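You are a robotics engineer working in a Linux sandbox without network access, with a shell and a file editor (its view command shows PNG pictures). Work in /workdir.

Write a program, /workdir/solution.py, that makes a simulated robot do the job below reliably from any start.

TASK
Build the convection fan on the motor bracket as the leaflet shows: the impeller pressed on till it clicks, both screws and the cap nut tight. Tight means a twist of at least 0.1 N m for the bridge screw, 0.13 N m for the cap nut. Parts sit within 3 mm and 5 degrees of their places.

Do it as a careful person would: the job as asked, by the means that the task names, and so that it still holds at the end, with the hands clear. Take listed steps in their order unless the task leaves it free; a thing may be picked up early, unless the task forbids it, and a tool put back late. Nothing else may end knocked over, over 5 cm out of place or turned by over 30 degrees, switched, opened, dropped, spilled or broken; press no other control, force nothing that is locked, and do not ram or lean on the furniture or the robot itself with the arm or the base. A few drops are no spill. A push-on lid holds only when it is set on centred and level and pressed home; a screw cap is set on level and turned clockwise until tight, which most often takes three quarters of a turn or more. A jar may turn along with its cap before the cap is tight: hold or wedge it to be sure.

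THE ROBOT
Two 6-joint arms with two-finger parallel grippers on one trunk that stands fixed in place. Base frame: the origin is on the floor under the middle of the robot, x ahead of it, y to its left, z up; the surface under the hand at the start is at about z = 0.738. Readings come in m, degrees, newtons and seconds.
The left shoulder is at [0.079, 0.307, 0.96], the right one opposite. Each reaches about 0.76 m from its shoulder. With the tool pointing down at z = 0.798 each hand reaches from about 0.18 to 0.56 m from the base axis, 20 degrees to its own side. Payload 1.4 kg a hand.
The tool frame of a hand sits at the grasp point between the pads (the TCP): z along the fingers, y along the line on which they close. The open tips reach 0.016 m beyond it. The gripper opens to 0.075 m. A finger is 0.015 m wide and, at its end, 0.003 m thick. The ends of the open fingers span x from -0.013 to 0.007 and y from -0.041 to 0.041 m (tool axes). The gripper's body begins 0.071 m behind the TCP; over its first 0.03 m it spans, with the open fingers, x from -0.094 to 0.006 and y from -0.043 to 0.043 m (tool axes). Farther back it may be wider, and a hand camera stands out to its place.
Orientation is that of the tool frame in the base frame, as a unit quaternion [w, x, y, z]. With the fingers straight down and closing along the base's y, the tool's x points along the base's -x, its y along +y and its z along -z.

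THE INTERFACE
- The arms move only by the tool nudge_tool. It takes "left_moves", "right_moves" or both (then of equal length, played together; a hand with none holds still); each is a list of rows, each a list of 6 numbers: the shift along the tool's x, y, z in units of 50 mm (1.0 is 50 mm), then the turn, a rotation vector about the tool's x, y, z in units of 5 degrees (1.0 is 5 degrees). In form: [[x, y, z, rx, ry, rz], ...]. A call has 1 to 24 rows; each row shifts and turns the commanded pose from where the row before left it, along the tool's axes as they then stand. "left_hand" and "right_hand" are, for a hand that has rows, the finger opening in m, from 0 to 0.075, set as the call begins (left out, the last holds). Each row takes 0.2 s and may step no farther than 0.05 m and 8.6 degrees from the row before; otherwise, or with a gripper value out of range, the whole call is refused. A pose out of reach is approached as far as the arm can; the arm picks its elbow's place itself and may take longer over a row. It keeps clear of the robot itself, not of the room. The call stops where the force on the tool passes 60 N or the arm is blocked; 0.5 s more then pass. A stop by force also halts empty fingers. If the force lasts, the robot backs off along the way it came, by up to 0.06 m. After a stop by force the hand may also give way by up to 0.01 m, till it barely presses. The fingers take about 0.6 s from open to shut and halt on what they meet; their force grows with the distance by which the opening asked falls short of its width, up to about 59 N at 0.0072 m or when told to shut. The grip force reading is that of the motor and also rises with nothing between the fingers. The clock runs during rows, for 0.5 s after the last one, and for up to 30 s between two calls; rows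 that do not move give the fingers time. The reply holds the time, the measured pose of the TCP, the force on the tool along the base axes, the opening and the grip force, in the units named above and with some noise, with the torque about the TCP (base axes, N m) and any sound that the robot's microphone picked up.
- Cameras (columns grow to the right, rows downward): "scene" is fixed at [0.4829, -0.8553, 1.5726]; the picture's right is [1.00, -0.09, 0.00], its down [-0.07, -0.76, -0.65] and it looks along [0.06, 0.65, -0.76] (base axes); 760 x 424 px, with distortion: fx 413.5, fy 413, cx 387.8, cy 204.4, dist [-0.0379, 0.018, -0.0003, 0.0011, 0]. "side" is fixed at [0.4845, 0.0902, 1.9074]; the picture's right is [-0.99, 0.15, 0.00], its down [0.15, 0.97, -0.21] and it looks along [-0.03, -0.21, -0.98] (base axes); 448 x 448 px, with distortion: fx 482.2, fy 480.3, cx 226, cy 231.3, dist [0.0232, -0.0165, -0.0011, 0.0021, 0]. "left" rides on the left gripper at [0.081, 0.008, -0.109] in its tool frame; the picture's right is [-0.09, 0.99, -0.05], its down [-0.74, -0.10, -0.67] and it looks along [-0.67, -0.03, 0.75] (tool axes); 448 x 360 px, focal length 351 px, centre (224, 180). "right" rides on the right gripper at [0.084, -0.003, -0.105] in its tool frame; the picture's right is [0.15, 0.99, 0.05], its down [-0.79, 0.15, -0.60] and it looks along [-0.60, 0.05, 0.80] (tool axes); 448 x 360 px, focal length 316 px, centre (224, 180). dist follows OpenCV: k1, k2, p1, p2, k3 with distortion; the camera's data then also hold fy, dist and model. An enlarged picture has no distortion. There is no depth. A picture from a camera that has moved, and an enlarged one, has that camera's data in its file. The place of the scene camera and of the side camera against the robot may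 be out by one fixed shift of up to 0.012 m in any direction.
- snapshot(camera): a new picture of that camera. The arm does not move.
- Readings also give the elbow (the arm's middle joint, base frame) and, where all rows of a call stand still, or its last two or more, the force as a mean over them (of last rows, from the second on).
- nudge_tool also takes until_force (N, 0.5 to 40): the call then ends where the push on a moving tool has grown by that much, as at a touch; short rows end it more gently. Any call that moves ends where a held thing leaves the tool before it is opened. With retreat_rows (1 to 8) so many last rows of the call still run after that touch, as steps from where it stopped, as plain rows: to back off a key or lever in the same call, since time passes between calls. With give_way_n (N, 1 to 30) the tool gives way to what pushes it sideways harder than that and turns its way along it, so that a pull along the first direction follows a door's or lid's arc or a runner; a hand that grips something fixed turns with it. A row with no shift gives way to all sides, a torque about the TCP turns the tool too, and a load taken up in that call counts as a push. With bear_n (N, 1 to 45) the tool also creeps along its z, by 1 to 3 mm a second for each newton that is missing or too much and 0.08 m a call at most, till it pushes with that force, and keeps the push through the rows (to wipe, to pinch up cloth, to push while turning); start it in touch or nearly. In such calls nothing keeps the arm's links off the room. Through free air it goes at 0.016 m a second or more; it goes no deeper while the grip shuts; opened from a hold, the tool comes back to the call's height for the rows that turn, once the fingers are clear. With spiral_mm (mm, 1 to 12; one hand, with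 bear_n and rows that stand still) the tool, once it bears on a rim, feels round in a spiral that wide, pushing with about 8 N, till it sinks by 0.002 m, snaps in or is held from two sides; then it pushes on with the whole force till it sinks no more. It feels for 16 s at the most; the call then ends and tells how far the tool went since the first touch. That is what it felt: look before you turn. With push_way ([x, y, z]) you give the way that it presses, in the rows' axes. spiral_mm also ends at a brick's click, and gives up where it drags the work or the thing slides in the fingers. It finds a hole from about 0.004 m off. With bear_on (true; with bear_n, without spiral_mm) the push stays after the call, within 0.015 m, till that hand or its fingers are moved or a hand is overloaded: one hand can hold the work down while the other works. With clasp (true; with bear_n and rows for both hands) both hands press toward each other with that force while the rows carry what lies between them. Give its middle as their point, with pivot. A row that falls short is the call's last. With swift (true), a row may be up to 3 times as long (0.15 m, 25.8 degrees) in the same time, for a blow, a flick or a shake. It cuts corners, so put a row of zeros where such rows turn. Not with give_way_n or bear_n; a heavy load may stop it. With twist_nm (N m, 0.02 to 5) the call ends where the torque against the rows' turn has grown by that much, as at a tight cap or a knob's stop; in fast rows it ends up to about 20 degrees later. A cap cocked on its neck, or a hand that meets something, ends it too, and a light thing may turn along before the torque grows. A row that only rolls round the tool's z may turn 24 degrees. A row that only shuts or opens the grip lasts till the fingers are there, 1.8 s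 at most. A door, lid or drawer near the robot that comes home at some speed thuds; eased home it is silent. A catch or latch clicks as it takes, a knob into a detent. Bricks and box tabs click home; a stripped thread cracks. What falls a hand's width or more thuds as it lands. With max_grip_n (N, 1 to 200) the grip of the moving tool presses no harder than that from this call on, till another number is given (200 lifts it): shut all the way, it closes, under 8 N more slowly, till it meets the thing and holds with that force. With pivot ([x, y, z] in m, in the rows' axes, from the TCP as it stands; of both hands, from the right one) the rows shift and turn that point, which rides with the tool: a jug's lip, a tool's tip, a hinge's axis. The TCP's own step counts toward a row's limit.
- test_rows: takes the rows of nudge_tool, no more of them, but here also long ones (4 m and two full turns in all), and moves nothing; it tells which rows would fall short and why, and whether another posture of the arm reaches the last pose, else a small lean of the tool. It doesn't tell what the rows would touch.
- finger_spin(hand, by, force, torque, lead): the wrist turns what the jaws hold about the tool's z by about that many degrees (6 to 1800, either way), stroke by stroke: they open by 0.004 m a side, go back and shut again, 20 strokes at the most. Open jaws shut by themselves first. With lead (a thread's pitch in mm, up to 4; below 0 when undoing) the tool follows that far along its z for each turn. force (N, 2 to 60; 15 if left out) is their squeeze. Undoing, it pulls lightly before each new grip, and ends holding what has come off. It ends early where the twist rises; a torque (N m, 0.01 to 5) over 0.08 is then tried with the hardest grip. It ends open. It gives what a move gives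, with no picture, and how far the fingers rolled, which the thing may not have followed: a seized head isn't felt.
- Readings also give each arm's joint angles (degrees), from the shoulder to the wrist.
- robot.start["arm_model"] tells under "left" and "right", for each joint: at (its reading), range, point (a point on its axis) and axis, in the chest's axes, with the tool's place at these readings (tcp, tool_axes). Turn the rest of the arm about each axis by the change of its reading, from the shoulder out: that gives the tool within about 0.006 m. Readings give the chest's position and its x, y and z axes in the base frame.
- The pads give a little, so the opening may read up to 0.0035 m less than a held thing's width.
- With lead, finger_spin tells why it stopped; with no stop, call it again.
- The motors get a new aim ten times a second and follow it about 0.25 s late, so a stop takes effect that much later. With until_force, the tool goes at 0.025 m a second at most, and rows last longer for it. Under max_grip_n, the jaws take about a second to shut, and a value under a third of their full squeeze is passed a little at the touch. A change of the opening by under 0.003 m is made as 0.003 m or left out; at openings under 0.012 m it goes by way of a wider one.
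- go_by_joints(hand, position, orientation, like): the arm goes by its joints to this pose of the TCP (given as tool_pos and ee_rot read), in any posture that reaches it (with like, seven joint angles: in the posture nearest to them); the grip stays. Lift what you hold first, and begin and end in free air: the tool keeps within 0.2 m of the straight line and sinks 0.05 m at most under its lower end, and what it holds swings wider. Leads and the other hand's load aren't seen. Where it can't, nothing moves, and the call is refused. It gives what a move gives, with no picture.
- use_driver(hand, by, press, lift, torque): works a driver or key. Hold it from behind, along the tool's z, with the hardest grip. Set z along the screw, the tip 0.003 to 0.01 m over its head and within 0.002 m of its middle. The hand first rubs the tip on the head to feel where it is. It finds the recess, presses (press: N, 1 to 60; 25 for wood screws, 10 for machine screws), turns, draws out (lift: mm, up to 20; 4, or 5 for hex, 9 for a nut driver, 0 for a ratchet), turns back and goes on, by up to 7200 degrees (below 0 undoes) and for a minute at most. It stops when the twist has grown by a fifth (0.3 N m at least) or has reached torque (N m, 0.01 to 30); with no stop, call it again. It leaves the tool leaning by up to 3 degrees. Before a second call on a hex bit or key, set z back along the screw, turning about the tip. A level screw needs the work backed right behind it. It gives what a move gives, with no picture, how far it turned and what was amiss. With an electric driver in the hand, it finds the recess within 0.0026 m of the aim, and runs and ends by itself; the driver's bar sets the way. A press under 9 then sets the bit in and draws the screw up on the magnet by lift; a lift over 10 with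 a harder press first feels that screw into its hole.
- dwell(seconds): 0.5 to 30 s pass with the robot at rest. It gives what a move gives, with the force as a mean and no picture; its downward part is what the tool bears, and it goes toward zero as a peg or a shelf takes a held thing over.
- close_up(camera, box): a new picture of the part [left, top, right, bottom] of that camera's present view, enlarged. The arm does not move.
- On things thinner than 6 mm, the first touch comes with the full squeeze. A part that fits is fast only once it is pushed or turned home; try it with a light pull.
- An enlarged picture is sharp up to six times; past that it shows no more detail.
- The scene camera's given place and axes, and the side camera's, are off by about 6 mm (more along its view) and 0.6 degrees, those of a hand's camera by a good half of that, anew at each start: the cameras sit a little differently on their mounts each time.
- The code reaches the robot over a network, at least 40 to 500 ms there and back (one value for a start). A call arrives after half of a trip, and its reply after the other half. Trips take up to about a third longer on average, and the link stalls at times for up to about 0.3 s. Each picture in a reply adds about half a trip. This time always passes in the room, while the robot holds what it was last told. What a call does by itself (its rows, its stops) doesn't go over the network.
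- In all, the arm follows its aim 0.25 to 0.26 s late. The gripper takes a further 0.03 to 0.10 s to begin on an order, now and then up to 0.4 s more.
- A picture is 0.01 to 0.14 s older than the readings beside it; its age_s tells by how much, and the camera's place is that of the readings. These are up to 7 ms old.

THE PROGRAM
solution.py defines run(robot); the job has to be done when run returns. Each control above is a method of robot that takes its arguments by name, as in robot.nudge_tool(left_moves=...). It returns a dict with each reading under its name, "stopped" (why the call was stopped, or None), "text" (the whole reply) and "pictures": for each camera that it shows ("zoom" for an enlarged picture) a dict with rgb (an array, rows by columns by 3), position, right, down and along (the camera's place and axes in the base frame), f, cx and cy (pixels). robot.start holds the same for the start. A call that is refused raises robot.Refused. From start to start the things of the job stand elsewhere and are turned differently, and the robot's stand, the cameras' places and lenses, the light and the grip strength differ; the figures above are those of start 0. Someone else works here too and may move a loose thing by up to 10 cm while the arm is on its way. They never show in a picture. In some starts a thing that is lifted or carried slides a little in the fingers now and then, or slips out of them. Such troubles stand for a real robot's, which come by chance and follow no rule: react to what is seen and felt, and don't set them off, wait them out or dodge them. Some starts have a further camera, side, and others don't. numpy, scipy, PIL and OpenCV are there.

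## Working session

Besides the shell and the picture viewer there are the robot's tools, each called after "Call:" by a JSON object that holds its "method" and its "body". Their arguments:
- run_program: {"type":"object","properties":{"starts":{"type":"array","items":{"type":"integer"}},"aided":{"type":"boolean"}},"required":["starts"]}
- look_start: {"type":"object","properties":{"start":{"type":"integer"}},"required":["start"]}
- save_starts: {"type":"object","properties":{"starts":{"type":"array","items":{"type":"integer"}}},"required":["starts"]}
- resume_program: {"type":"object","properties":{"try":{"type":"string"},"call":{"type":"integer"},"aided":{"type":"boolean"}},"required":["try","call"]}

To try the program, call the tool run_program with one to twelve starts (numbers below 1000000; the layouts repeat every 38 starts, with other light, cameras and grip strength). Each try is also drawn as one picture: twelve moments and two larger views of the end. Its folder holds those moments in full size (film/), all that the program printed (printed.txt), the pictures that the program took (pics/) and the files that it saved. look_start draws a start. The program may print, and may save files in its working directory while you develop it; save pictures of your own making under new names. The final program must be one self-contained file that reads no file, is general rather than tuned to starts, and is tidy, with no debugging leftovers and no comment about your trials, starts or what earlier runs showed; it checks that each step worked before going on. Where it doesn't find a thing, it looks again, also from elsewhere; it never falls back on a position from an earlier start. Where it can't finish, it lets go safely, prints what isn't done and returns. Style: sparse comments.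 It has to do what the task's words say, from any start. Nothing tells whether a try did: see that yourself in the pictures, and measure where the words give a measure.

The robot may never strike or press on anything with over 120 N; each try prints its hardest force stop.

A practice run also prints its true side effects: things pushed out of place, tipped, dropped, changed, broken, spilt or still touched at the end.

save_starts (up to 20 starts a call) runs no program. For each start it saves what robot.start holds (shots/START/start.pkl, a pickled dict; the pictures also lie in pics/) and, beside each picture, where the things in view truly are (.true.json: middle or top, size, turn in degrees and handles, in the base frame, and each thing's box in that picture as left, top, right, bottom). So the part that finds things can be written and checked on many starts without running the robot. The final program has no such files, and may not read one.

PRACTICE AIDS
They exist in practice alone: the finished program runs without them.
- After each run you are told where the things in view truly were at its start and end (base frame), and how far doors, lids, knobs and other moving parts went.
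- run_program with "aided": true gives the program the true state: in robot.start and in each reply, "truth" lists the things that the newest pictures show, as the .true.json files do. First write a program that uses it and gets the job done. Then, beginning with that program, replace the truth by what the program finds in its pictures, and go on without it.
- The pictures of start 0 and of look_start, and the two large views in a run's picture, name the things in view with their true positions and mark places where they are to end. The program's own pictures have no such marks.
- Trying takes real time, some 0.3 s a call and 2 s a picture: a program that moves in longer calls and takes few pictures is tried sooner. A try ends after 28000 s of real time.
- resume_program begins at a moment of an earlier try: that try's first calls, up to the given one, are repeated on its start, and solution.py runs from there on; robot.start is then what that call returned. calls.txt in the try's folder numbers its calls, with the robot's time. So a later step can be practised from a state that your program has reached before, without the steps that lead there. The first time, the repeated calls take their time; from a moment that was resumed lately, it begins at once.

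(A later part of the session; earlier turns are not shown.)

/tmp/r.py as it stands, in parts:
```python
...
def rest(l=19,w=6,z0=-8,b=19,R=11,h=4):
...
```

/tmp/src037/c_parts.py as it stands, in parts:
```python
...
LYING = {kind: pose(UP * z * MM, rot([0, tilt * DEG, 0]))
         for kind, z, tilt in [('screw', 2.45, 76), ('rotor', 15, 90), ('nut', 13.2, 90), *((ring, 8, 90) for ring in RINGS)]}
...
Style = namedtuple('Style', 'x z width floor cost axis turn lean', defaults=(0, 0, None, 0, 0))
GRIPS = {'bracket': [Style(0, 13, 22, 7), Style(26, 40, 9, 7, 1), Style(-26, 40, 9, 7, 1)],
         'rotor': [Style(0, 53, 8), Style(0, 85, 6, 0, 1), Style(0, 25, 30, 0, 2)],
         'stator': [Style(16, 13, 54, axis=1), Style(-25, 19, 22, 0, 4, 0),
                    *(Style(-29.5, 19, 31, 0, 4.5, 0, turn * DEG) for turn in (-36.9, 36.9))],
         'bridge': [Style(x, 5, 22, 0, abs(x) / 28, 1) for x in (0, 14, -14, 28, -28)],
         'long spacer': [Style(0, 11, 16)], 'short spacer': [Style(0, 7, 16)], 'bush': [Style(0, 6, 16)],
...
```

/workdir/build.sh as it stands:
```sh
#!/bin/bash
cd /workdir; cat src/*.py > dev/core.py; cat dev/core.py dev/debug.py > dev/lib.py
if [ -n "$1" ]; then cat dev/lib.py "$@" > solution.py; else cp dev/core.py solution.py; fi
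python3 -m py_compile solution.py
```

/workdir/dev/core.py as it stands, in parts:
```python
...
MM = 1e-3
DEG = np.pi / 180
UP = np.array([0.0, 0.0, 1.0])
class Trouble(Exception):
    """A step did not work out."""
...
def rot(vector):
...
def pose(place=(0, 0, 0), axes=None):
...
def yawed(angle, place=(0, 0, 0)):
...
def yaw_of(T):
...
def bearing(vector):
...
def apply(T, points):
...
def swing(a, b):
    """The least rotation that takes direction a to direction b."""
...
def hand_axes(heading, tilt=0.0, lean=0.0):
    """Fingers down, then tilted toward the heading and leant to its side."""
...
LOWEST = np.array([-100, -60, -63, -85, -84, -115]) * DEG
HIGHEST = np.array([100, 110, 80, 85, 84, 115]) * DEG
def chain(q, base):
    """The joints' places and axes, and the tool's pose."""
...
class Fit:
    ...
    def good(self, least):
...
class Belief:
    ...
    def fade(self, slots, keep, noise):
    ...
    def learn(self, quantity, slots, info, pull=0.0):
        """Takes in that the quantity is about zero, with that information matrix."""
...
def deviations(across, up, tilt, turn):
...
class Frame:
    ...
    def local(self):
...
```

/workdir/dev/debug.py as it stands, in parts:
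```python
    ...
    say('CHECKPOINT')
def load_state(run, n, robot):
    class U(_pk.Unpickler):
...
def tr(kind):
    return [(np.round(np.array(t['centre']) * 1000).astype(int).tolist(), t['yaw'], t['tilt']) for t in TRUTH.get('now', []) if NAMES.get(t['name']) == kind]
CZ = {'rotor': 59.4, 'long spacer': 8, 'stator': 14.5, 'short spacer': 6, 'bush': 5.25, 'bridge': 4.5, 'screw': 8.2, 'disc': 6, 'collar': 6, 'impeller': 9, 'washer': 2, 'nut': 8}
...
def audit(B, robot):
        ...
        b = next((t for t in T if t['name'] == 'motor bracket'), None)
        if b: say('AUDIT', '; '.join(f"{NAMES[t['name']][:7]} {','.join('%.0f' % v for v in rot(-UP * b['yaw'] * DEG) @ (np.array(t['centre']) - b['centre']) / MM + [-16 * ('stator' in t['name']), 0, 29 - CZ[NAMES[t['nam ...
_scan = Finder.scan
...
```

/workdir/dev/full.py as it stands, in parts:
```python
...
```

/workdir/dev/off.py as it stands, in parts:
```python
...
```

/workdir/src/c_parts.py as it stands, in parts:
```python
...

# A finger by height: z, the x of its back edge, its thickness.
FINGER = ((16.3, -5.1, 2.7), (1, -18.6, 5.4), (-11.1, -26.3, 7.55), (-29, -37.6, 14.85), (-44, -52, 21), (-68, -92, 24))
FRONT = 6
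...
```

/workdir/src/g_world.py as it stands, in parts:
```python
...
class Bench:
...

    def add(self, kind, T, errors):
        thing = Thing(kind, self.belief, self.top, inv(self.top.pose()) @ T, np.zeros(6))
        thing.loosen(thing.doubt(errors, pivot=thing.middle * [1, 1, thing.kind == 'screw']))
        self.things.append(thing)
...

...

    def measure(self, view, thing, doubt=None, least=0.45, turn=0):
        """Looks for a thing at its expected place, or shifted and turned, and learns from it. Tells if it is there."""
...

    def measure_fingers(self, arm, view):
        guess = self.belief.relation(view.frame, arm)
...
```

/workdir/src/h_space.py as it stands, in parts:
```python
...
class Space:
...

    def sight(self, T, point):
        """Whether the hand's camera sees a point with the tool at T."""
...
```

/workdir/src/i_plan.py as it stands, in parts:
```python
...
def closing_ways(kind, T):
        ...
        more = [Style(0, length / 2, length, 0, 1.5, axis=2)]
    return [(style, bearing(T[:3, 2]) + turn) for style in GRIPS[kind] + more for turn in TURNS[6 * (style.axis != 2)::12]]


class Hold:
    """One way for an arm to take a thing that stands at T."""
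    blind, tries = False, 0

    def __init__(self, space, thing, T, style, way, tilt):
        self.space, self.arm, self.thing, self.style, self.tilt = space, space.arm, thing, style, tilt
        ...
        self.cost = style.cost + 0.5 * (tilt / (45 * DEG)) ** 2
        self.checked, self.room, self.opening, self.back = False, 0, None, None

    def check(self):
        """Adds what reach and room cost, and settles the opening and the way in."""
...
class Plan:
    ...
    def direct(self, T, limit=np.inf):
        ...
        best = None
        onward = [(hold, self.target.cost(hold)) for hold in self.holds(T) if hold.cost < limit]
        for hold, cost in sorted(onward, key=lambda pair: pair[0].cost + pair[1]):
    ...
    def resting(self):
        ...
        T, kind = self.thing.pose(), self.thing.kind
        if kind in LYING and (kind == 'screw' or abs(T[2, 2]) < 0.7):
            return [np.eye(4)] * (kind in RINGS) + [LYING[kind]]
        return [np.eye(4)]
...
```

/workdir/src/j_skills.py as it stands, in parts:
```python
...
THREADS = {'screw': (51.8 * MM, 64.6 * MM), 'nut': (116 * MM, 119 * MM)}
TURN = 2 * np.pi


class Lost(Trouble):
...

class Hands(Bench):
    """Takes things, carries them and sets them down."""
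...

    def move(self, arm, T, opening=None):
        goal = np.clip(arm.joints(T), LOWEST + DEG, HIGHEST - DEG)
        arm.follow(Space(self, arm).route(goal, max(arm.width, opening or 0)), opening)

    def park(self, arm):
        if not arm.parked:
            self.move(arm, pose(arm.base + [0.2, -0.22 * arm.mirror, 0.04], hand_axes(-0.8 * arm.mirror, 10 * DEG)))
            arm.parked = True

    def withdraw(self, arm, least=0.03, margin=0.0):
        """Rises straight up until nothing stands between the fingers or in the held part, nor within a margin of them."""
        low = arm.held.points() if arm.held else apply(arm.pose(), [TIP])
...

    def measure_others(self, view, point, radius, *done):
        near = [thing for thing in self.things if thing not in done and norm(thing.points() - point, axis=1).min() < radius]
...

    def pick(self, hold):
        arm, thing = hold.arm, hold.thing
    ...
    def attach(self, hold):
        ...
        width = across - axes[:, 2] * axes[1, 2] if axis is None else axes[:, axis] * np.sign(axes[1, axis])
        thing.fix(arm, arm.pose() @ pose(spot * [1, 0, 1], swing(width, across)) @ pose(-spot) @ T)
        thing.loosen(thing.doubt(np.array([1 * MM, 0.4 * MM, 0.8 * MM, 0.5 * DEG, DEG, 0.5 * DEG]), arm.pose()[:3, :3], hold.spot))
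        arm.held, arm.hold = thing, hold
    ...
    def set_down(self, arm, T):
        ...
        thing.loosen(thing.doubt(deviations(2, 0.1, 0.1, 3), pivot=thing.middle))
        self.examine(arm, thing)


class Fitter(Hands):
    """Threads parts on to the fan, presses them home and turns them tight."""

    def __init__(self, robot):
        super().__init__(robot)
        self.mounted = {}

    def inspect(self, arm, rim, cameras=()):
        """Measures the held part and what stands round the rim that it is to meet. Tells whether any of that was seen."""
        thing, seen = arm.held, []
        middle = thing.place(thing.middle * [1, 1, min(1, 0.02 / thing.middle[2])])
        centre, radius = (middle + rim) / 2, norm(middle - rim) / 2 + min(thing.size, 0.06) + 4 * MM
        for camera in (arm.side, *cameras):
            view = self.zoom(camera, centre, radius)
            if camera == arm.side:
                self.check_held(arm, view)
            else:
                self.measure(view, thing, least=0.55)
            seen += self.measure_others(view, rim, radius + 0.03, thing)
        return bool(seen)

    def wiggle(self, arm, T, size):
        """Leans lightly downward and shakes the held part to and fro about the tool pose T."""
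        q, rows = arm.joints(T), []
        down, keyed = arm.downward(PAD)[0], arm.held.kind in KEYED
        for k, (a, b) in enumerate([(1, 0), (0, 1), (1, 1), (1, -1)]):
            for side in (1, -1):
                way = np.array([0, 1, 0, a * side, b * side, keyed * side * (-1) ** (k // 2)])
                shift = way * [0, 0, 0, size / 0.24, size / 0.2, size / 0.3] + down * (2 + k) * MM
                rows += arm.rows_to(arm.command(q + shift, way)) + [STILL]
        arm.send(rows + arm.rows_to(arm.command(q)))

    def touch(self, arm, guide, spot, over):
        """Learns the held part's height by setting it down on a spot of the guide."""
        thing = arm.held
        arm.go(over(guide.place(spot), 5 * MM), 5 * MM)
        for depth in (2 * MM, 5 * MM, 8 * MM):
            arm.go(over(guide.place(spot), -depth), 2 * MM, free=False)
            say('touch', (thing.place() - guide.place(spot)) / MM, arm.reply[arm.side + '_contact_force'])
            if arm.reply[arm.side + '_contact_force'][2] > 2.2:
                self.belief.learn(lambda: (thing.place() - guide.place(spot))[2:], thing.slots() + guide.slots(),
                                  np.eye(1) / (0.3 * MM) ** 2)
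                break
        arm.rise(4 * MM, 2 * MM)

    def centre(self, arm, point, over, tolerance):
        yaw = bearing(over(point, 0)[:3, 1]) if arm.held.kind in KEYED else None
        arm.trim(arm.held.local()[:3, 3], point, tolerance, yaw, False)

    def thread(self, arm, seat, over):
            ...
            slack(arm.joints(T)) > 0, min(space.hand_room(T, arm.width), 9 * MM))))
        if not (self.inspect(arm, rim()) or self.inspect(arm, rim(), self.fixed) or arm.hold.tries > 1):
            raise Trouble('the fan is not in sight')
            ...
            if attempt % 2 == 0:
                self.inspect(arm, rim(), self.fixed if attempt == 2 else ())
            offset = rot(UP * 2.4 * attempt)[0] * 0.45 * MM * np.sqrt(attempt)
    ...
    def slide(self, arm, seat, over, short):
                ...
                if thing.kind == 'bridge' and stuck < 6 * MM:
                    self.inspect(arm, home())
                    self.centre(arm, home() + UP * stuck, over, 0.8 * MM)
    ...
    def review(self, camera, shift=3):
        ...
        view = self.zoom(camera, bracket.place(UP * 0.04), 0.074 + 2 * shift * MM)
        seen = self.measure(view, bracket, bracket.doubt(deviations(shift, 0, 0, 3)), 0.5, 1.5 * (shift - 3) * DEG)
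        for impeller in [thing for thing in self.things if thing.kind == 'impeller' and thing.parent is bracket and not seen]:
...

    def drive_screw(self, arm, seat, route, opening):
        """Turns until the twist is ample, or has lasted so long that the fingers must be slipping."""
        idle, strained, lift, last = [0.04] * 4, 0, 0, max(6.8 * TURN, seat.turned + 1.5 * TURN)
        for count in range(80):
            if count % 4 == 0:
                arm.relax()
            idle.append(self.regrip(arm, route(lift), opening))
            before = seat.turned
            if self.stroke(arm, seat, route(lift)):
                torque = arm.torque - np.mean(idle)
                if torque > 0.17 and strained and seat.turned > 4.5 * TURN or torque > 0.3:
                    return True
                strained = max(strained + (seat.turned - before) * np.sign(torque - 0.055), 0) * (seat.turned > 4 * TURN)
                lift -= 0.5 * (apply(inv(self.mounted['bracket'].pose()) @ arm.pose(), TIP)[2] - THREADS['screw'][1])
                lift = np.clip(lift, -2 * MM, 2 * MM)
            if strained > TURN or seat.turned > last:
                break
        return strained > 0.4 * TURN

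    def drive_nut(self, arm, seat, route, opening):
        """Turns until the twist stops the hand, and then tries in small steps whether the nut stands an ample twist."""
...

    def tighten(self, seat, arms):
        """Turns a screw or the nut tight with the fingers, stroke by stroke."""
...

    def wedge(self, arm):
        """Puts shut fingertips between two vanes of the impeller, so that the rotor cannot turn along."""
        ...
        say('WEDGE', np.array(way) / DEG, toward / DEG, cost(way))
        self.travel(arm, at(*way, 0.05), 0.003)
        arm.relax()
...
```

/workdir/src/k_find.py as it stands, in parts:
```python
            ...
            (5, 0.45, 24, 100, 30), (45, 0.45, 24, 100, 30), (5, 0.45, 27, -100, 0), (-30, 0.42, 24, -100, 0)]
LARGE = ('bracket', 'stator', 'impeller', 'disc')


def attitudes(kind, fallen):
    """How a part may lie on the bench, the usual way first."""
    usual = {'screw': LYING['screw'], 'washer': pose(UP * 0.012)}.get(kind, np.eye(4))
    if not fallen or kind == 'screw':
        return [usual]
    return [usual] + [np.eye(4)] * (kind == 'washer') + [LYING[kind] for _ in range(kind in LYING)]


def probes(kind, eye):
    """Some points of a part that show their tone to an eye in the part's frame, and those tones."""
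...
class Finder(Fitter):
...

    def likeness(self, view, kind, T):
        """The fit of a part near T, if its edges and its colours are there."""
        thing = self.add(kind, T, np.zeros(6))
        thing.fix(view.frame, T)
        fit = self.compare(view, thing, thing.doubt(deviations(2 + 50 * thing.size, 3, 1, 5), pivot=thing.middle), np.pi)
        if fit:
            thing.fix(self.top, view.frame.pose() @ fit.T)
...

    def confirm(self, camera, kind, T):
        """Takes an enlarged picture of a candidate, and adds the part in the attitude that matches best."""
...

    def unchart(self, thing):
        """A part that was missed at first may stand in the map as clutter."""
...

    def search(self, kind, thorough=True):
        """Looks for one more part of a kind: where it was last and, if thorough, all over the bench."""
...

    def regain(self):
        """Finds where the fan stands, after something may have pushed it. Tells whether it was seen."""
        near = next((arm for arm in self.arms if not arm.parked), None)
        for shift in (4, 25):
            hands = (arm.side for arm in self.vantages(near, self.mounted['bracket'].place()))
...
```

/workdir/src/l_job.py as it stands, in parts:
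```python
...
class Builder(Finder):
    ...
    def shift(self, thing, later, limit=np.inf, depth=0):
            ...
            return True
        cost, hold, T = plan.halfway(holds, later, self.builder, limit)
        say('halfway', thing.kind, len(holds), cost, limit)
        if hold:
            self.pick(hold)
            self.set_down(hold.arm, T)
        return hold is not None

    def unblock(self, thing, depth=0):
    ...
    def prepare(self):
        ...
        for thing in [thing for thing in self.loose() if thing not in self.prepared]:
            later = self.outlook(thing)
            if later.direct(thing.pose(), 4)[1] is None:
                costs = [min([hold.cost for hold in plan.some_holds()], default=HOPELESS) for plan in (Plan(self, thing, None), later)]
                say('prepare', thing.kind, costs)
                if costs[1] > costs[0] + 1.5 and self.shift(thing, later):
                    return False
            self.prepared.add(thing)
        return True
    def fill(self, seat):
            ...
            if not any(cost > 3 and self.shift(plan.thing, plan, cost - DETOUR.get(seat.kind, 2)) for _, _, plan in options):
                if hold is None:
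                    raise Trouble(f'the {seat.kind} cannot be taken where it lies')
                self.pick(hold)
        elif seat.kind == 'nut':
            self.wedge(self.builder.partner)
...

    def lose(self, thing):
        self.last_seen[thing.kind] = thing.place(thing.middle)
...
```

```bash
cd /workdir && cp -r src src_038 && cat > /tmp/e1.py <<'E'
exec(open('/workdir/ed.py').read())
G,J,K,L,I,C='src/g_world.py','src/j_skills.py','src/k_find.py','src/l_job.py','src/i_plan.py','src/c_parts.py'
sub('dev/debug.py',"t['yaw'], t['tilt']) for t in TRUTH","t.get('yaw', 0), t.get('tilt', 0)) for t in TRUTH")
sub('dev/debug.py',"t{t['tilt']}","t{t.get('tilt')}")
# B
cut(G,"    def measure(self, view, thing","    def measure_fingers",'''    def measure(self, view, thing, doubt=None, least=0.45, turn=0, astray=None):
        """Looks for a thing at its expected place, or shifted and turned, and learns from it. Tells if it is there.

        An arm that is named as astray may be farther off than usual, too."""
        if view is None:
            return False
        fit = self.compare(view, thing)
        if doubt is not None and (fit is None or fit.score < 0.8 or fit.strain > 20):
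            kept = self.belief.P.copy()
            if astray:
                self.belief.fade(astray.wobble, 1, np.diag(3 * WOBBLE) ** 2)
            shifted = self.compare(view, thing, doubt, turn)
            if shifted and shifted.good(least) and not (fit and fit.good(shifted.score - 0.07) and fit.strain < 25):
                say('shifted', thing.kind, bool(astray))
                thing.loosen(doubt)
                thing.T, fit = inv(thing.parent.pose()) @ view.frame.pose() @ shifted.expected, shifted
            else:
                self.belief.P = kept
        if fit and fit.good(least):
            self.take(view, thing, fit)
            return True
        return False

''')
cut(J,"    def measure_others(","    def pick(",'''    def measure_others(self, view, point, radius, done, guide=None, arm=None):
        """Measures what stands round a point, and gives what was seen. A guide is sought farther afield."""
        near = [thing for thing in self.things if thing is not done and norm(thing.points() - point, axis=1).min() < radius]
        return [thing for thing in sorted(near, key=lambda thing: -thing.size) if self.measure(
            view, thing, thing.doubt(deviations(0.8, 0.3, 0.2, 1.5)) if thing is guide else None, 0.5, astray=arm)]

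''')
cut(J,"    def inspect(","    def wiggle(",'''    def inspect(self, arm, guide, rim, cameras=()):
        """Measures the held part and what stands round the rim that it is to meet. Tells whether any of that was seen."""
        thing = arm.held
        middle = thing.place(thing.middle * [1, 1, min(1, 0.02 / thing.middle[2])])
        centre, radius = (middle + rim) / 2, norm(middle - rim) / 2 + min(thing.size, 0.06) + 4 * MM
        view = self.zoom(arm.side, centre, radius)
        self.check_held(arm, view)
        seen = self.measure_others(view, rim, radius + 0.03, thing, guide, arm)
        for camera in cameras:
            view = self.zoom(camera, centre, radius)
            self.measure(view, thing, least=0.55)
            seen += self.measure_others(view, rim, radius + 0.03, thing)
        return bool(seen)

''')
sub(J,"if not (self.inspect(arm, rim()) or self.inspect(arm, rim(), self.fixed) or","if not (self.inspect(arm, guide, rim()) or self.inspect(arm, guide, rim(), self.fixed) or")
sub(J,"self.inspect(arm, rim(), self.fixed if attempt","self.inspect(arm, guide, rim(), self.fixed if attempt")
sub(J,"self.inspect(arm, home())","self.inspect(arm, None, home())")
# C
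cut(J,"    def touch(","    def centre(",'''    def touch(self, arm, guide, spot, over):
        """Learns the held part's height by setting it down on a spot of the guide."""
        thing = arm.held

        def height():
            return (thing.place() - guide.place(spot))[2:]
        arm.go(over(guide.place(spot), 5 * MM), 5 * MM)
        for depth in np.arange(2, 15, 3) * MM:
            arm.go(over(guide.place(spot), -depth), 2 * MM, free=False)
            say('touch', (thing.place() - guide.place(spot)) / MM, arm.reply[arm.side + '_contact_force'])
            if arm.reply[arm.side + '_contact_force'][2] > 2.2 or height() > 5.5 * MM - depth:
                self.belief.fade(arm.wobble[:3], 1, np.eye(3) * (height() / 2) ** 2)
                self.belief.learn(height, thing.slots() + guide.slots(), np.eye(1) / (0.3 * MM) ** 2)
                return arm.rise(4 * MM, 2 * MM)
        raise Trouble(f'the {guide.kind} is not felt under the {thing.kind}')

''')
# D
cut(J,"    def move(","    def park(",'''    def move(self, arm, T, opening=None):
        """Goes to T by a free way. The fingers are set at once, or on arrival if they have no room here."""
        space, goal = Space(self, arm), np.clip(arm.joints(T), LOWEST + DEG, HIGHEST - DEG)
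        if opening and min(space.hand_room(arm.pose(), width) for width in np.linspace(arm.width, opening, 7)) > 8 * MM:
            arm.follow(space.route(goal, max(arm.width, opening)), opening)
        else:
            arm.follow(space.route(goal, arm.width))
            if opening:
                arm.grip(opening)

''')
# A
cut(J,"    def drive_screw(","    def drive_nut(",'''    def drive_screw(self, arm, seat, route, opening):
        """Turns until the twist has been ample for some strokes; in the end the fingers slip on the head."""
        idle, work, lift, last = [0.04] * 4, 0, 0, max(7.2 * TURN, seat.turned + 1.5 * TURN)
        for count in range(80):
            if count % 4 == 0:
                arm.relax()
            idle.append(self.regrip(arm, route(lift), opening))
            before = seat.turned
            if self.stroke(arm, seat, route(lift)):
                excess = min(arm.torque - np.mean(idle), 0.19) - 0.06
                work = max(work + (seat.turned - before) * excess, 0) * (seat.turned > 4.3 * TURN)
                lift -= 0.5 * (apply(inv(self.mounted['bracket'].pose()) @ arm.pose(), TIP)[2] - THREADS['screw'][1])
                lift = np.clip(lift, -2 * MM, 2 * MM)
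            if work > 0.33 or seat.turned > last:
                break
        return work > 0.08

''')
cut(J,"    def tighten(","    def wedge(",'''    def tighten(self, seat, helper):
        """Turns a screw or the nut tight with the fingers, stroke by stroke, while the other hand holds against it."""
        thing, bracket, (tight, level) = seat.part, self.mounted['bracket'], THREADS[seat.kind]
        opening = (GRIPS[thing.kind][0].width + 9) * MM

        def at(turn, lift=0.0):
            return pose(bracket.place([seat.place[0], 0, level + lift]), hand_axes(turn)) @ pose(-TIP)
        if seat.kind == 'nut':
            self.wedge(helper)
        turns, arm = max(((self.sector(arm, Space(self, arm, (thing,)), at(0), thing.place(), opening), arm)
                          for arm in self.arms if not arm.busy), key=lambda pair: len(pair[0]) - 2 * (pair[1] is helper))
        if len(turns) < 4:
            raise Trouble(f'there is no room to turn the {thing.kind}')
        if seat.kind == 'screw':
            with suppress(Blocked):
                self.steady(arm.partner, [arm.surface(arm.joints(at(turn))) for turn in np.linspace(turns[0], turns[-1], 4)])
        say('TIGHTEN', arm.side, turns[0] / DEG, turns[-1] / DEG)
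        middle = turns[len(turns) // 2]
        self.travel(arm, at(middle, 0.027), opening)
        self.review(arm.side)
        if not self.look(arm, thing, thing.doubt(deviations(0.3, 3, 1, 0))) and seat.rounds:
            self.seated(None, thing, np.inf, 3)
            self.travel(arm, at(middle, 0.027), opening)
        seat.rounds += 1
        arm.go(at(middle), 4 * MM)
        drive = self.drive_nut if seat.kind == 'nut' else self.drive_screw
        felt = drive(arm, seat, lambda lift: [arm.joints(at(turn, lift)) for turn in turns], opening)
        arm.grip(opening, 1)
        arm.rise(0.027, 5 * MM)
        self.assume(thing, [seat.place[0], 0, tight], 0, 1.5)
        self.mounted['bridge'].loosen(self.mounted['bridge'].doubt(deviations(0.5, 0.3, 0.3, 1)))
        down = self.seated(arm, thing, tight + 2.5 * MM, 4)
        say('tight', down, felt, thing.local()[:3, 3] / MM, rel(thing))
        if not (down and felt or seat.rounds > 1 and (down or felt)):
            raise Trouble(f'the {thing.kind} is not tight yet')
        if not felt:
            print(f'The {thing.kind} is down, but the fingers slip on it before the full twist is felt.')
        if arm.partner.busy:
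            self.park(arm)
            self.withdraw(arm.partner, 0.05)

    def steady(self, arm, swept):
        """Holds the bracket down by its plate, clear of the points that the other arm will sweep."""
        bracket, space = self.mounted['bracket'], Space(self, arm, extra=swept)

        def at(spot, askew, tilt, roll, lift=0.0):
            return poke(arm, bracket.place([*spot, 7 * MM + lift]), askew, tilt, roll)

        def cost(way):
            return (way[2] - 40 * DEG) ** 2 + sum(space.cost(at(*way, h), self.level() + 9 * MM, 0.016) for h in (0, 0.022, 0.05))
        spots = [(x, y) for x in (-0.06, 0, 0.06) for y in (-0.044, 0.044)]
        way = min(itertools.product(spots, (-0.4, 0, 0.4), np.arange(20, 61, 10) * DEG, ROLLS), key=cost)
        say('STEADY', arm.side, way[0], np.array(way[1:]) / DEG, cost(way), arm.joints(at(*way)) / DEG)
        if cost(way) == np.inf:
            raise Blocked('the plate is out of reach')
        self.travel(arm, at(*way, 0.05), SHUT)
        self.review(arm.side)
        arm.relax()
        arm.go(at(*way), 5 * MM, free=False)
        arm.send([row for push in (2, 4, 6, 8) for row in arm.rows_to(arm.command(arm.joints(at(*way)), push=push))])
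        say('steady', apply(inv(bracket.pose()) @ arm.pose(), TIP) / MM, arm.reply[arm.side + '_contact_force'], tr('bracket'))
        arm.busy = True

''')
sub(J,"self.travel(arm, at(*way, 0.05), 0.003)","self.travel(arm, at(*way, 0.05), SHUT)")
sub(J,"TURN = 2 * np.pi\n",'''TURN = 2 * np.pi
SHUT, ROLLS = 3 * MM, np.array([-90, 0, 90]) * DEG
''')
sub(J,'''class Hands(Bench):''','''def poke(arm, point, askew, tilt, roll):
    """The tool's pose with its shut fingertips resting on a point."""
    T = pose(point, hand_axes(bearing(point - arm.base) + askew, tilt) @ rot(UP * roll)) @ pose(-TIP)
    return pose(UP * (point[2] - tips(T, SHUT))) @ T


class Hands(Bench):''')
sub('src/h_space.py','''    def sight(self''','''    def cost(self, T, floor, wanted):
        """How awkward and how cramped it is to have the shut hand at T."""
        q = self.arm.joints(T)
        cost = awkwardness(q)
        return cost + tightness(min(self.hand_room(T, 0, floor), self.link_room(q)), wanted) if cost < np.inf else cost

    def sight(self''')
cut(L,"        elif seat.kind == 'nut':","    def lose(",'''        else:
            if seat.kind in THREADS:
                self.tighten(seat, self.builder.partner)
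            seat.done = True
        return seat.done

''')
# G
sub(J,'''        self.examine(arm, thing)


class Fitter''','''        self.examine(arm, thing)

    def draw(self, thing):
        """Slides a part that no hand can take toward a handier place, with fingertips on top of it. Tells if it could."""
        spaces, points = {arm: Space(self, arm, [thing]) for arm in self.arms}, thing.points()
        others = cKDTree(Space(self, self.arms[0], [thing] + [rest for rest in self.things if (
            rest.kind, thing.kind) == ('rest', 'washer')]).points[:, :2])
        rise = points[norm((points - thing.place(thing.middle))[:, :2], axis=1) < 0.012, 2].max() - thing.place(thing.middle)[2]

        def at(arm, tilt, roll, shift=0.0):
            return pose(shift + np.zeros(3)) @ poke(arm, thing.place(thing.middle) + UP * rise, 0, tilt, roll)

        def room(shift):
            return min(others.query((points + shift)[:, :2])[0].min(), self.inland(thing.place(thing.middle) + shift))

        def cost(way):
            arm, tilt, roll, shift = way
            return (40 * abs(norm((thing.place() + shift - arm.base)[:2]) - 0.38) + 30 * max(0.04 - room(shift), 0) + tilt ** 2
                    + sum(spaces[arm].cost(at(arm, tilt, roll, end), 0, 8 * MM) for end in (0, shift, UP * 0.03)))
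        shifts = [rot(UP * turn)[0] * 0.035 for turn in TURNS[::2]]
        shifts = [shift for shift in shifts if min(room(shift * k / 4) for k in (1, 2, 3, 4)) >= min(room(0 * shift), 4 * MM)]
        best = min(itertools.product(self.arms, np.arange(-32, 65, 8) * DEG, ROLLS, shifts), key=cost, default=None)
        if best is None or cost(best) == np.inf or rise > 0.02:
            return False
        arm, way, shift = best[0], best[:3], best[3]
        say('DRAW', thing.kind, arm.side, np.array(way[1:]) / DEG, shift / MM, cost(best), tr(thing.kind))
        self.travel(arm, at(*way, UP * 0.03), SHUT)
        if not self.look(arm, thing, thing.doubt(deviations(6, 0, 0, 6), pivot=thing.middle), np.pi):
            self.examine(None, thing)
            self.travel(arm, at(*way, UP * 0.03), SHUT)
        arm.relax()
        arm.go(at(*way, UP * 4 * MM), 5 * MM)
        arm.trim(TIP, apply(at(*way, UP * 4 * MM), TIP), MM, tries=3)
        arm.go(at(*way, -UP * MM), 2 * MM, free=False)
        say('draw', (apply(arm.pose(), TIP) - thing.place()) / MM, arm.reply[arm.side + '_contact_force'], tr(thing.kind))
        arm.go(at(*way, shift), 3 * MM, free=False, push=2 + thing.weight)
        say('drawn', (apply(arm.pose(), TIP) - thing.place()) / MM, arm.reply[arm.side + '_contact_force'], tr(thing.kind))
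        thing.fix(self.top, pose(shift) @ thing.pose())
        thing.loosen(thing.doubt(deviations(6, 0.3, 0.1, 3), pivot=thing.middle))
        self.withdraw(arm)
        self.examine(arm, thing)
        return True


class Fitter''')
sub(L,'''                if costs[1] > costs[0] + 1.5 and self.shift(thing, later):
                    return False
''','''                if costs[1] > costs[0] + 1.5 and self.shift(thing, later) or min(costs) == HOPELESS and self.draw(thing):
                    return False
''')
sub(L,'''            later = self.outlook(thing)
            if later.direct''','''            later = self.outlook(thing)
            if thing.parent is not self.top and self.shift(thing, later):
                return False
            if later.direct''')
sub(L,'''                if hold is None:
                    raise Trouble(f'the {seat.kind} cannot be taken where it lies')
                self.pick(hold)
''','''                if hold:
                    self.pick(hold)
                elif not any(self.draw(plan.thing) for plan in plans):
                    raise Trouble(f'the {seat.kind} cannot be taken where it lies')
''')
# skew grips
sub(I,'''    return [(style, bearing(T[:3, 2]) + turn) for style in GRIPS[kind] + more for turn in TURNS[6 * (style.axis != 2)::12]]
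''','''    ways = [(style, bearing(T[:3, 2]) + turn) for style in GRIPS[kind] + more for turn in TURNS[6 * (style.axis != 2)::12]]
    return ways + [(ASLANT, way + turn) for _, way in ways for turn in (-30 * DEG, 30 * DEG) if kind == 'screw']
''')
sub(C,'''
# A finger by height''','''ASLANT = Style(0, 11, 13, 0, 5)  # a screw taken anyhow, to be laid down elsewhere

# A finger by height''')
sub(J,'''        thing.fix(arm, arm.pose() @ pose(spot * [1, 0, 1], swing(width, across)) @ pose(-spot) @ T)
''','''        squared = np.eye(3) if hold.blind else swing(width, across)
        thing.fix(arm, arm.pose() @ pose(spot * [1, 0, 1], squared) @ pose(-spot) @ T)
''')
sub(I,'''    blind, tries = False, 0

''','''
''')
sub(I,'''        self.checked, self.room, self.opening, self.back = False, 0, None, None
''','''        self.checked, self.room, self.opening, self.back = False, 0, None, None
        self.blind, self.tries = style == ASLANT, 0
''')
sub(I,"for hold in self.holds(T) if hold.cost < limit]","for hold in self.holds(T) if hold.cost < limit and not hold.blind]")
# E
sub(J,"0.5, 1.5 * (shift - 3) * DEG)","0.5, 2 * (shift - 3) * DEG)")
sub(K,"for shift in (4, 25):","for shift in (4, 20, 45):")
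E
python3 /tmp/e1.py && ./build.sh dev/full.py
```

```text
(no output)
```

```bash
cd /workdir && cat > /tmp/e2.py <<'E'
exec(open('/workdir/ed.py').read())
G,J,K,L,I,C='src/g_world.py','src/j_skills.py','src/k_find.py','src/l_job.py','src/i_plan.py','src/c_parts.py'
sub(L,"if costs[1] > costs[0] + 1.5 and self.shift(thing, later) or min(costs) == HOPELESS and self.draw(thing):","if costs[1] >= min(costs[0] + 1.5, HOPELESS) and self.shift(thing, later):")
sub(L,'''                if hold:
                    self.pick(hold)
                elif not any(self.draw(plan.thing) for plan in plans):
                    raise Trouble(f'the {seat.kind} cannot be taken where it lies')
''','''                if hold is None:
                    raise Trouble(f'the {seat.kind} cannot be taken where it lies')
                self.pick(hold)
''')
sub(L,'''        cost, hold, T = plan.halfway(holds, later, self.builder, limit)
''','''        if not holds:
            return depth == 0 and self.draw(thing)
        cost, hold, T = plan.halfway(holds, later, self.builder, limit)
''')
# F
cut(K,"def attitudes(","def probes(",'''def attitudes(kind, fallen):
    """How a part may lie, the usual way first."""
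    usual = {'screw': LYING['screw'], 'washer': pose(UP * 0.012)}.get(kind, np.eye(4))
    other = {**LYING, 'washer': np.eye(4), 'screw': pose(UP * 16.4 * MM, rot([np.pi, 0, 0]))}
    return [usual, other[kind]] if fallen and kind in other else [usual]


''')
sub(K,"LARGE = ('bracket', 'stator', 'impeller', 'disc')\n","""LARGE = ('bracket', 'stator', 'impeller', 'disc')
# Spots on the flat tops of parts, where a small one may come to lie.
LEDGES = {'bracket': list(itertools.product(range(-64, 65, 32), (-36, 0, 36), [7])),
          'stator': list(itertools.product((-20, 20), (-18, 18), [20])), 'bridge': [(x, 0, 9) for x in (-24, 0, 24)],
          'impeller': [rot(UP * turn)[0] * radius + 2 * UP for radius, step in ((25, 6), (52, 3)) for turn in TURNS[1::step]]}
""")
sub(K,'''    def likeness(self, view, kind, T):
        """The fit of a part near T, if its edges and its colours are there."""
        thing = self.add(kind, T, np.zeros(6))
        thing.fix(view.frame, T)
        fit = self.compare(view, thing, thing.doubt(deviations(2 + 50 * thing.size, 3, 1, 5), pivot=thing.middle), np.pi)
''','''    def likeness(self, view, kind, T, off):
        """The fit of a part some millimetres off T, if its edges and its colours are there."""
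        thing = self.add(kind, T, np.zeros(6))
        thing.fix(view.frame, T)
        fit = self.compare(view, thing, thing.doubt(deviations(off + 50 * thing.size, 3, 1, 5), pivot=thing.middle), np.pi)
''')
cut(K,"    def confirm(","    def unchart(",'''    def confirm(self, camera, kind, T, ledge=None):
        """Takes an enlarged picture of a candidate, and adds the part in the attitude that matches best.

        Where a ledge is named, T is no more than a spot on that part."""
        thing = self.add(kind, T, np.zeros(6))
        centre, crowded = thing.place(thing.middle), self.overlap(thing) > 0.4
        self.forget(thing)
        floor, off, fallen = (T[2, 3], 7, True) if ledge else (self.level(), 2, kind in self.last_seen)
        view = None if crowded and not ledge else self.zoom(camera, centre, 1.3 * thing.size + (2.5 * off + 5) * MM)
        found = []
        for attitude in attitudes(kind, fallen)[bool(ledge) and kind == 'washer':] if view else []:
            ray, middle = centre - view.frame.place(), apply(attitude, thing.middle)
            spot = centre + ray * (floor + middle[2] - centre[2]) / ray[2]
            fit = self.likeness(view, kind, pose(spot - middle) @ attitude, off)
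            found += [(fit, attitude)] if fit else []
        if found:
            fit, attitude = max(found, key=lambda pair: pair[0].score - 0.003 * pair[0].strain)
            T = view.frame.pose() @ fit.T @ inv(attitude)
            thing = self.add(kind, yawed(yaw_of(T), [*T[:2, 3], floor]) @ attitude,
                             deviations(100, 4 if fallen and not ledge else 0.1, 0.1, 20), ledge)
            self.take(view, thing, fit)
            self.unchart(thing)
            self.fresh[thing] = camera if camera in self.fixed else None
            say('FOUND', kind, thing.place(thing.middle) / MM, round(thing.pose()[2, 2], 1), ledge and ledge.kind, tr(kind))
            if kind == 'washer' and attitude[2, 3] and not self.known('rest'):
                self.fresh[self.add('rest', pose([*thing.place()[:2], self.level()]), deviations(4, 0.1, 0.1, 5))] = None
        return bool(found)

''')
sub(G,'''    def add(self, kind, T, errors):
        thing = Thing(kind, self.belief, self.top, inv(self.top.pose()) @ T, np.zeros(6))
''','''    def add(self, kind, T, errors, support=None):
        support = support or self.top
        thing = Thing(kind, self.belief, support, inv(support.pose()) @ T, np.zeros(6))
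''')
cut(K,"    def search(","    def regain(",'''    def search_ledges(self, kind):
        """Looks for a small part on top of the flat ones, from two sides."""
        for ledge in [thing for thing in self.things if thing.kind in LEDGES and kind not in (*LARGE, 'rotor')] * 2:
            arm = self.peer(ledge.place(np.mean(LEDGES[ledge.kind], 0) * MM))
            view = arm and self.shoot(arm.side)
            if self.measure(view, ledge, ledge.doubt(deviations(3, 0, 0, 3), pivot=ledge.middle)):
                spots = ledge.place(np.array(LEDGES[ledge.kind]) * MM)
                hidden = self.hider(view)(apply(inv(view.frame.pose()), spots + UP * 5 * MM))
                if any(self.confirm(arm.side, kind, pose(spot), ledge) for spot in spots[~hidden]):
                    return True
        return False

    def search(self, kind, thorough=True):
        """Looks for one more part of a kind: where it was last, on other parts and, if thorough, all over the bench."""
        count, near = len(self.known(kind)), [self.last_seen[kind]] if kind in self.last_seen else []
        grid = [(x, y) for y in np.arange(-0.54, 0.5, 0.14) for x in (0.28, 0.45, 0.62) if self.inland(np.array([x + 0.05, y]))]

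        def tour(*views):
            for camera, view in itertools.chain(*views):
                self.scan(camera, view)
                if len(self.known(kind)) > count:
                    return True
            return False
        say('SEARCH', kind, near, thorough, tr(kind))
        return (tour(self.close_views(near * 2), self.fixed_views(near, 0.16)) or self.search_ledges(kind)
                or thorough and tour(self.wide_views() if near else [], self.close_views(grid)))

''')
sub(I,'''        if kind in LYING and (kind == 'screw' or abs(T[2, 2]) < 0.7):
''','''        if kind == 'screw' and T[2, 2] < -0.9:
            return [pose(UP * 0.011, rot([0, 112 * DEG, 0]))]  # from there it topples on to its side
        if kind in LYING and (kind == 'screw' or abs(T[2, 2]) < 0.7):
''')
E
python3 /tmp/e2.py && ./build.sh dev/full.py; cat runs/038_start19/pics/986_zoom.json | head -c 600; echo; sed -n 1,8p runs/038_start19/calls.txt | cut -c1-150; ls runs/038_start19/pics | sed -n 9,20p | tr '\n' ' '
```

```text
{"position": [0.38, -0.0708, 0.9526], "right": [-0.8699, -0.4933, -0.0042], "down": [-0.3472, 0.606, 0.7157], "along": [-0.3505, 0.624, -0.6984], "f": 1726.9, "cx": 199.1, "cy": 589.5, "age_s": 0.039}
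1 0.8 s go_by_joints
2 1.5 s go_by_joints
3 5.3 s nudge_tool
4 9.9 s nudge_tool
5 9.9 s close_up
6 10.1 s close_up
7 10.6 s close_up
8 11.2 s close_up
006_zoom.json 006_zoom.png 007_zoom.json 007_zoom.png 008_zoom.json 008_zoom.png 010_zoom.json 010_zoom.png 011_zoom.json 011_zoom.png 012_zoom.json 012_zoom.png 
```

```bash
cd /workdir && cat > dev/replay.py <<'E'
exec(open('/workdir/dev/off.py').read())
import json,glob,os,re
os.makedirs('/tmp/rp',exist_ok=True); os.chdir('/tmp/rp'); KEEP=False
class End(Exception): pass
def picture(run,n):
    f=glob.glob(f'/workdir/runs/{run}/pics/{n+1:03d}_*.png')[0]
    return f.split('_')[-1][:-4],dict(json.load(open(f[:-3]+'json')),rgb=cv2.imread(f)[...,::-1].copy())
class Replay:
    Refused=RuntimeError
    def __init__(s,run,last=1e9):
        s.run=run; s.last=last; s.C={c[0]:c for c in _pk.load(open(f'/workdir/runs/{run}/log.pkl','rb'))[0]}
    def __getattr__(s,name):
        if name.startswith('__'): raise AttributeError
        def call(**kw):
            _N[0]+=1; n,nm,k,r=s.C[_N[0]]
            pic=name in('snapshot','close_up')
            if n>s.last or pic!=(nm in('snapshot','close_up')): raise End(n)
            if 'truth' in r: TRUTH['now']=r['truth']
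            if pic: p=picture(s.run,n)[1]; r=dict(r,pictures={'zoom':p,kw['camera']:p})
            return r
        return call
def before(run,n): return max(k for k in (int(re.search(r'state(\d+)',f)[1]) for f in glob.glob(f'/workdir/runs/{run}/state*.pkl')) if k<=n)
E
cat > /tmp/r1.py <<'E'
exec(open('/workdir/dev/replay.py').read()); SAVE_FITS=True
for s,n,last in [(19,699,702),(19,898,901),(14,545,548),(11,688,691),(16,612,615),(17,631,634),(1,728,730),(10,598,601)]:
    run=f'038_start{s}'; B=load_state(run,n,Replay(run,last)); print('==',s)
    try: B.fill(next(x for x in B.seats if not x.done))
    except End: pass
    os.rename(f'f{last:04d}.jpg',f's{s}_{last}.jpg')
E
sed -i 's/^def load_state(run, n, robot):/Hold.blind, Hold.tries = False, 0\n&/' dev/debug.py; ./build.sh dev/full.py; python3 /tmp/r1.py | grep -v "screw" | sed 's/  */ /g' | cut -c1-110; python3 mont.py 3 1 /tmp/rp/s19_702.jpg /tmp/rp/s19_901.jpg /tmp/rp/s14_548.jpg /tmp/rp/s16_615.jpg /tmp/rp/s17_634.jpg /tmp/rp/s1_730.jpg
```

```text
== 19Traceback (most recent call last):
  File "/tmp/r1.py", line 4, in <module>
    try: B.fill(next(x for x in B.seats if not x.done))
         ~~~~~~^^^^^^^^^^^^^^^^^^^^^^^^^^^^^^^^^^^^^^^^
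  File "<string>", line 2446, in fill
  File "<string>", line 1772, in mount
  File "<string>", line 1704, in thread
  File "<string>", line 1652, in inspect
  File "<string>", line 957, in zoom
  File "<string>", line 2584, in shoot
  File "<string>", line 937, in shoot
  File "<string>", line 19, in call
  File "<string>", line 6, in picture
IndexError: list index out of range
[ WARN:0@0.008] global loadsave.cpp:275 findDecoder imread_('/tmp/rp/s19_702.jpg'): can't open/read file: check file path/integrity
[ WARN:0@0.008] global loadsave.cpp:275 findDecoder imread_('/tmp/rp/s19_901.jpg'): can't open/read file: check file path/integrity
[ WARN:0@0.008] global loadsave.cpp:275 findDecoder imread_('/tmp/rp/s14_548.jpg'): can't open/read file: check file path/integrity
[ WARN:0@0.008] global loadsave.cpp:275 findDecoder imread_('/tmp/rp/s16_615.jpg'): can't open/read file: check file path/integrity
[ WARN:0@0.008] global loadsave.cpp:275 findDecoder imread_('/tmp/rp/s17_634.jpg'): can't open/read file: check file path/integrity
[ WARN:0@0.008] global loadsave.cpp:275 findDecoder imread_('/tmp/rp/s1_730.jpg'): can't open/read file: check file path/integrity
Traceback (most recent call last):
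  File "/workdir/mont.py", line 12, in <module>
    if __name__=='__main__': mont(sys.argv[3:],'/workdir/pics/m.png',int(sys.argv[1]),scale=float(sys.argv[2]))
                             ~~~~^^^^^^^^^^^^^^^^^^^^^^^^^^^^^^^^^^^^^^^^^^^^^^^^^^^^^^^^^^^^^^^^^^^^^^^^^^^^^^
  File "/workdir/mont.py", line 5, in mont
    h=max(i.shape[0] for i in I); w=max(i.shape[1] for i in I)
  File "/workdir/mont.py", line 5, in <genexpr>
    h=max(i.shape[0] for i in I); w=max(i.shape[1] for i in I)
          ^^^^^^^
AttributeError: 'NoneType' object has no attribute 'shape'
```

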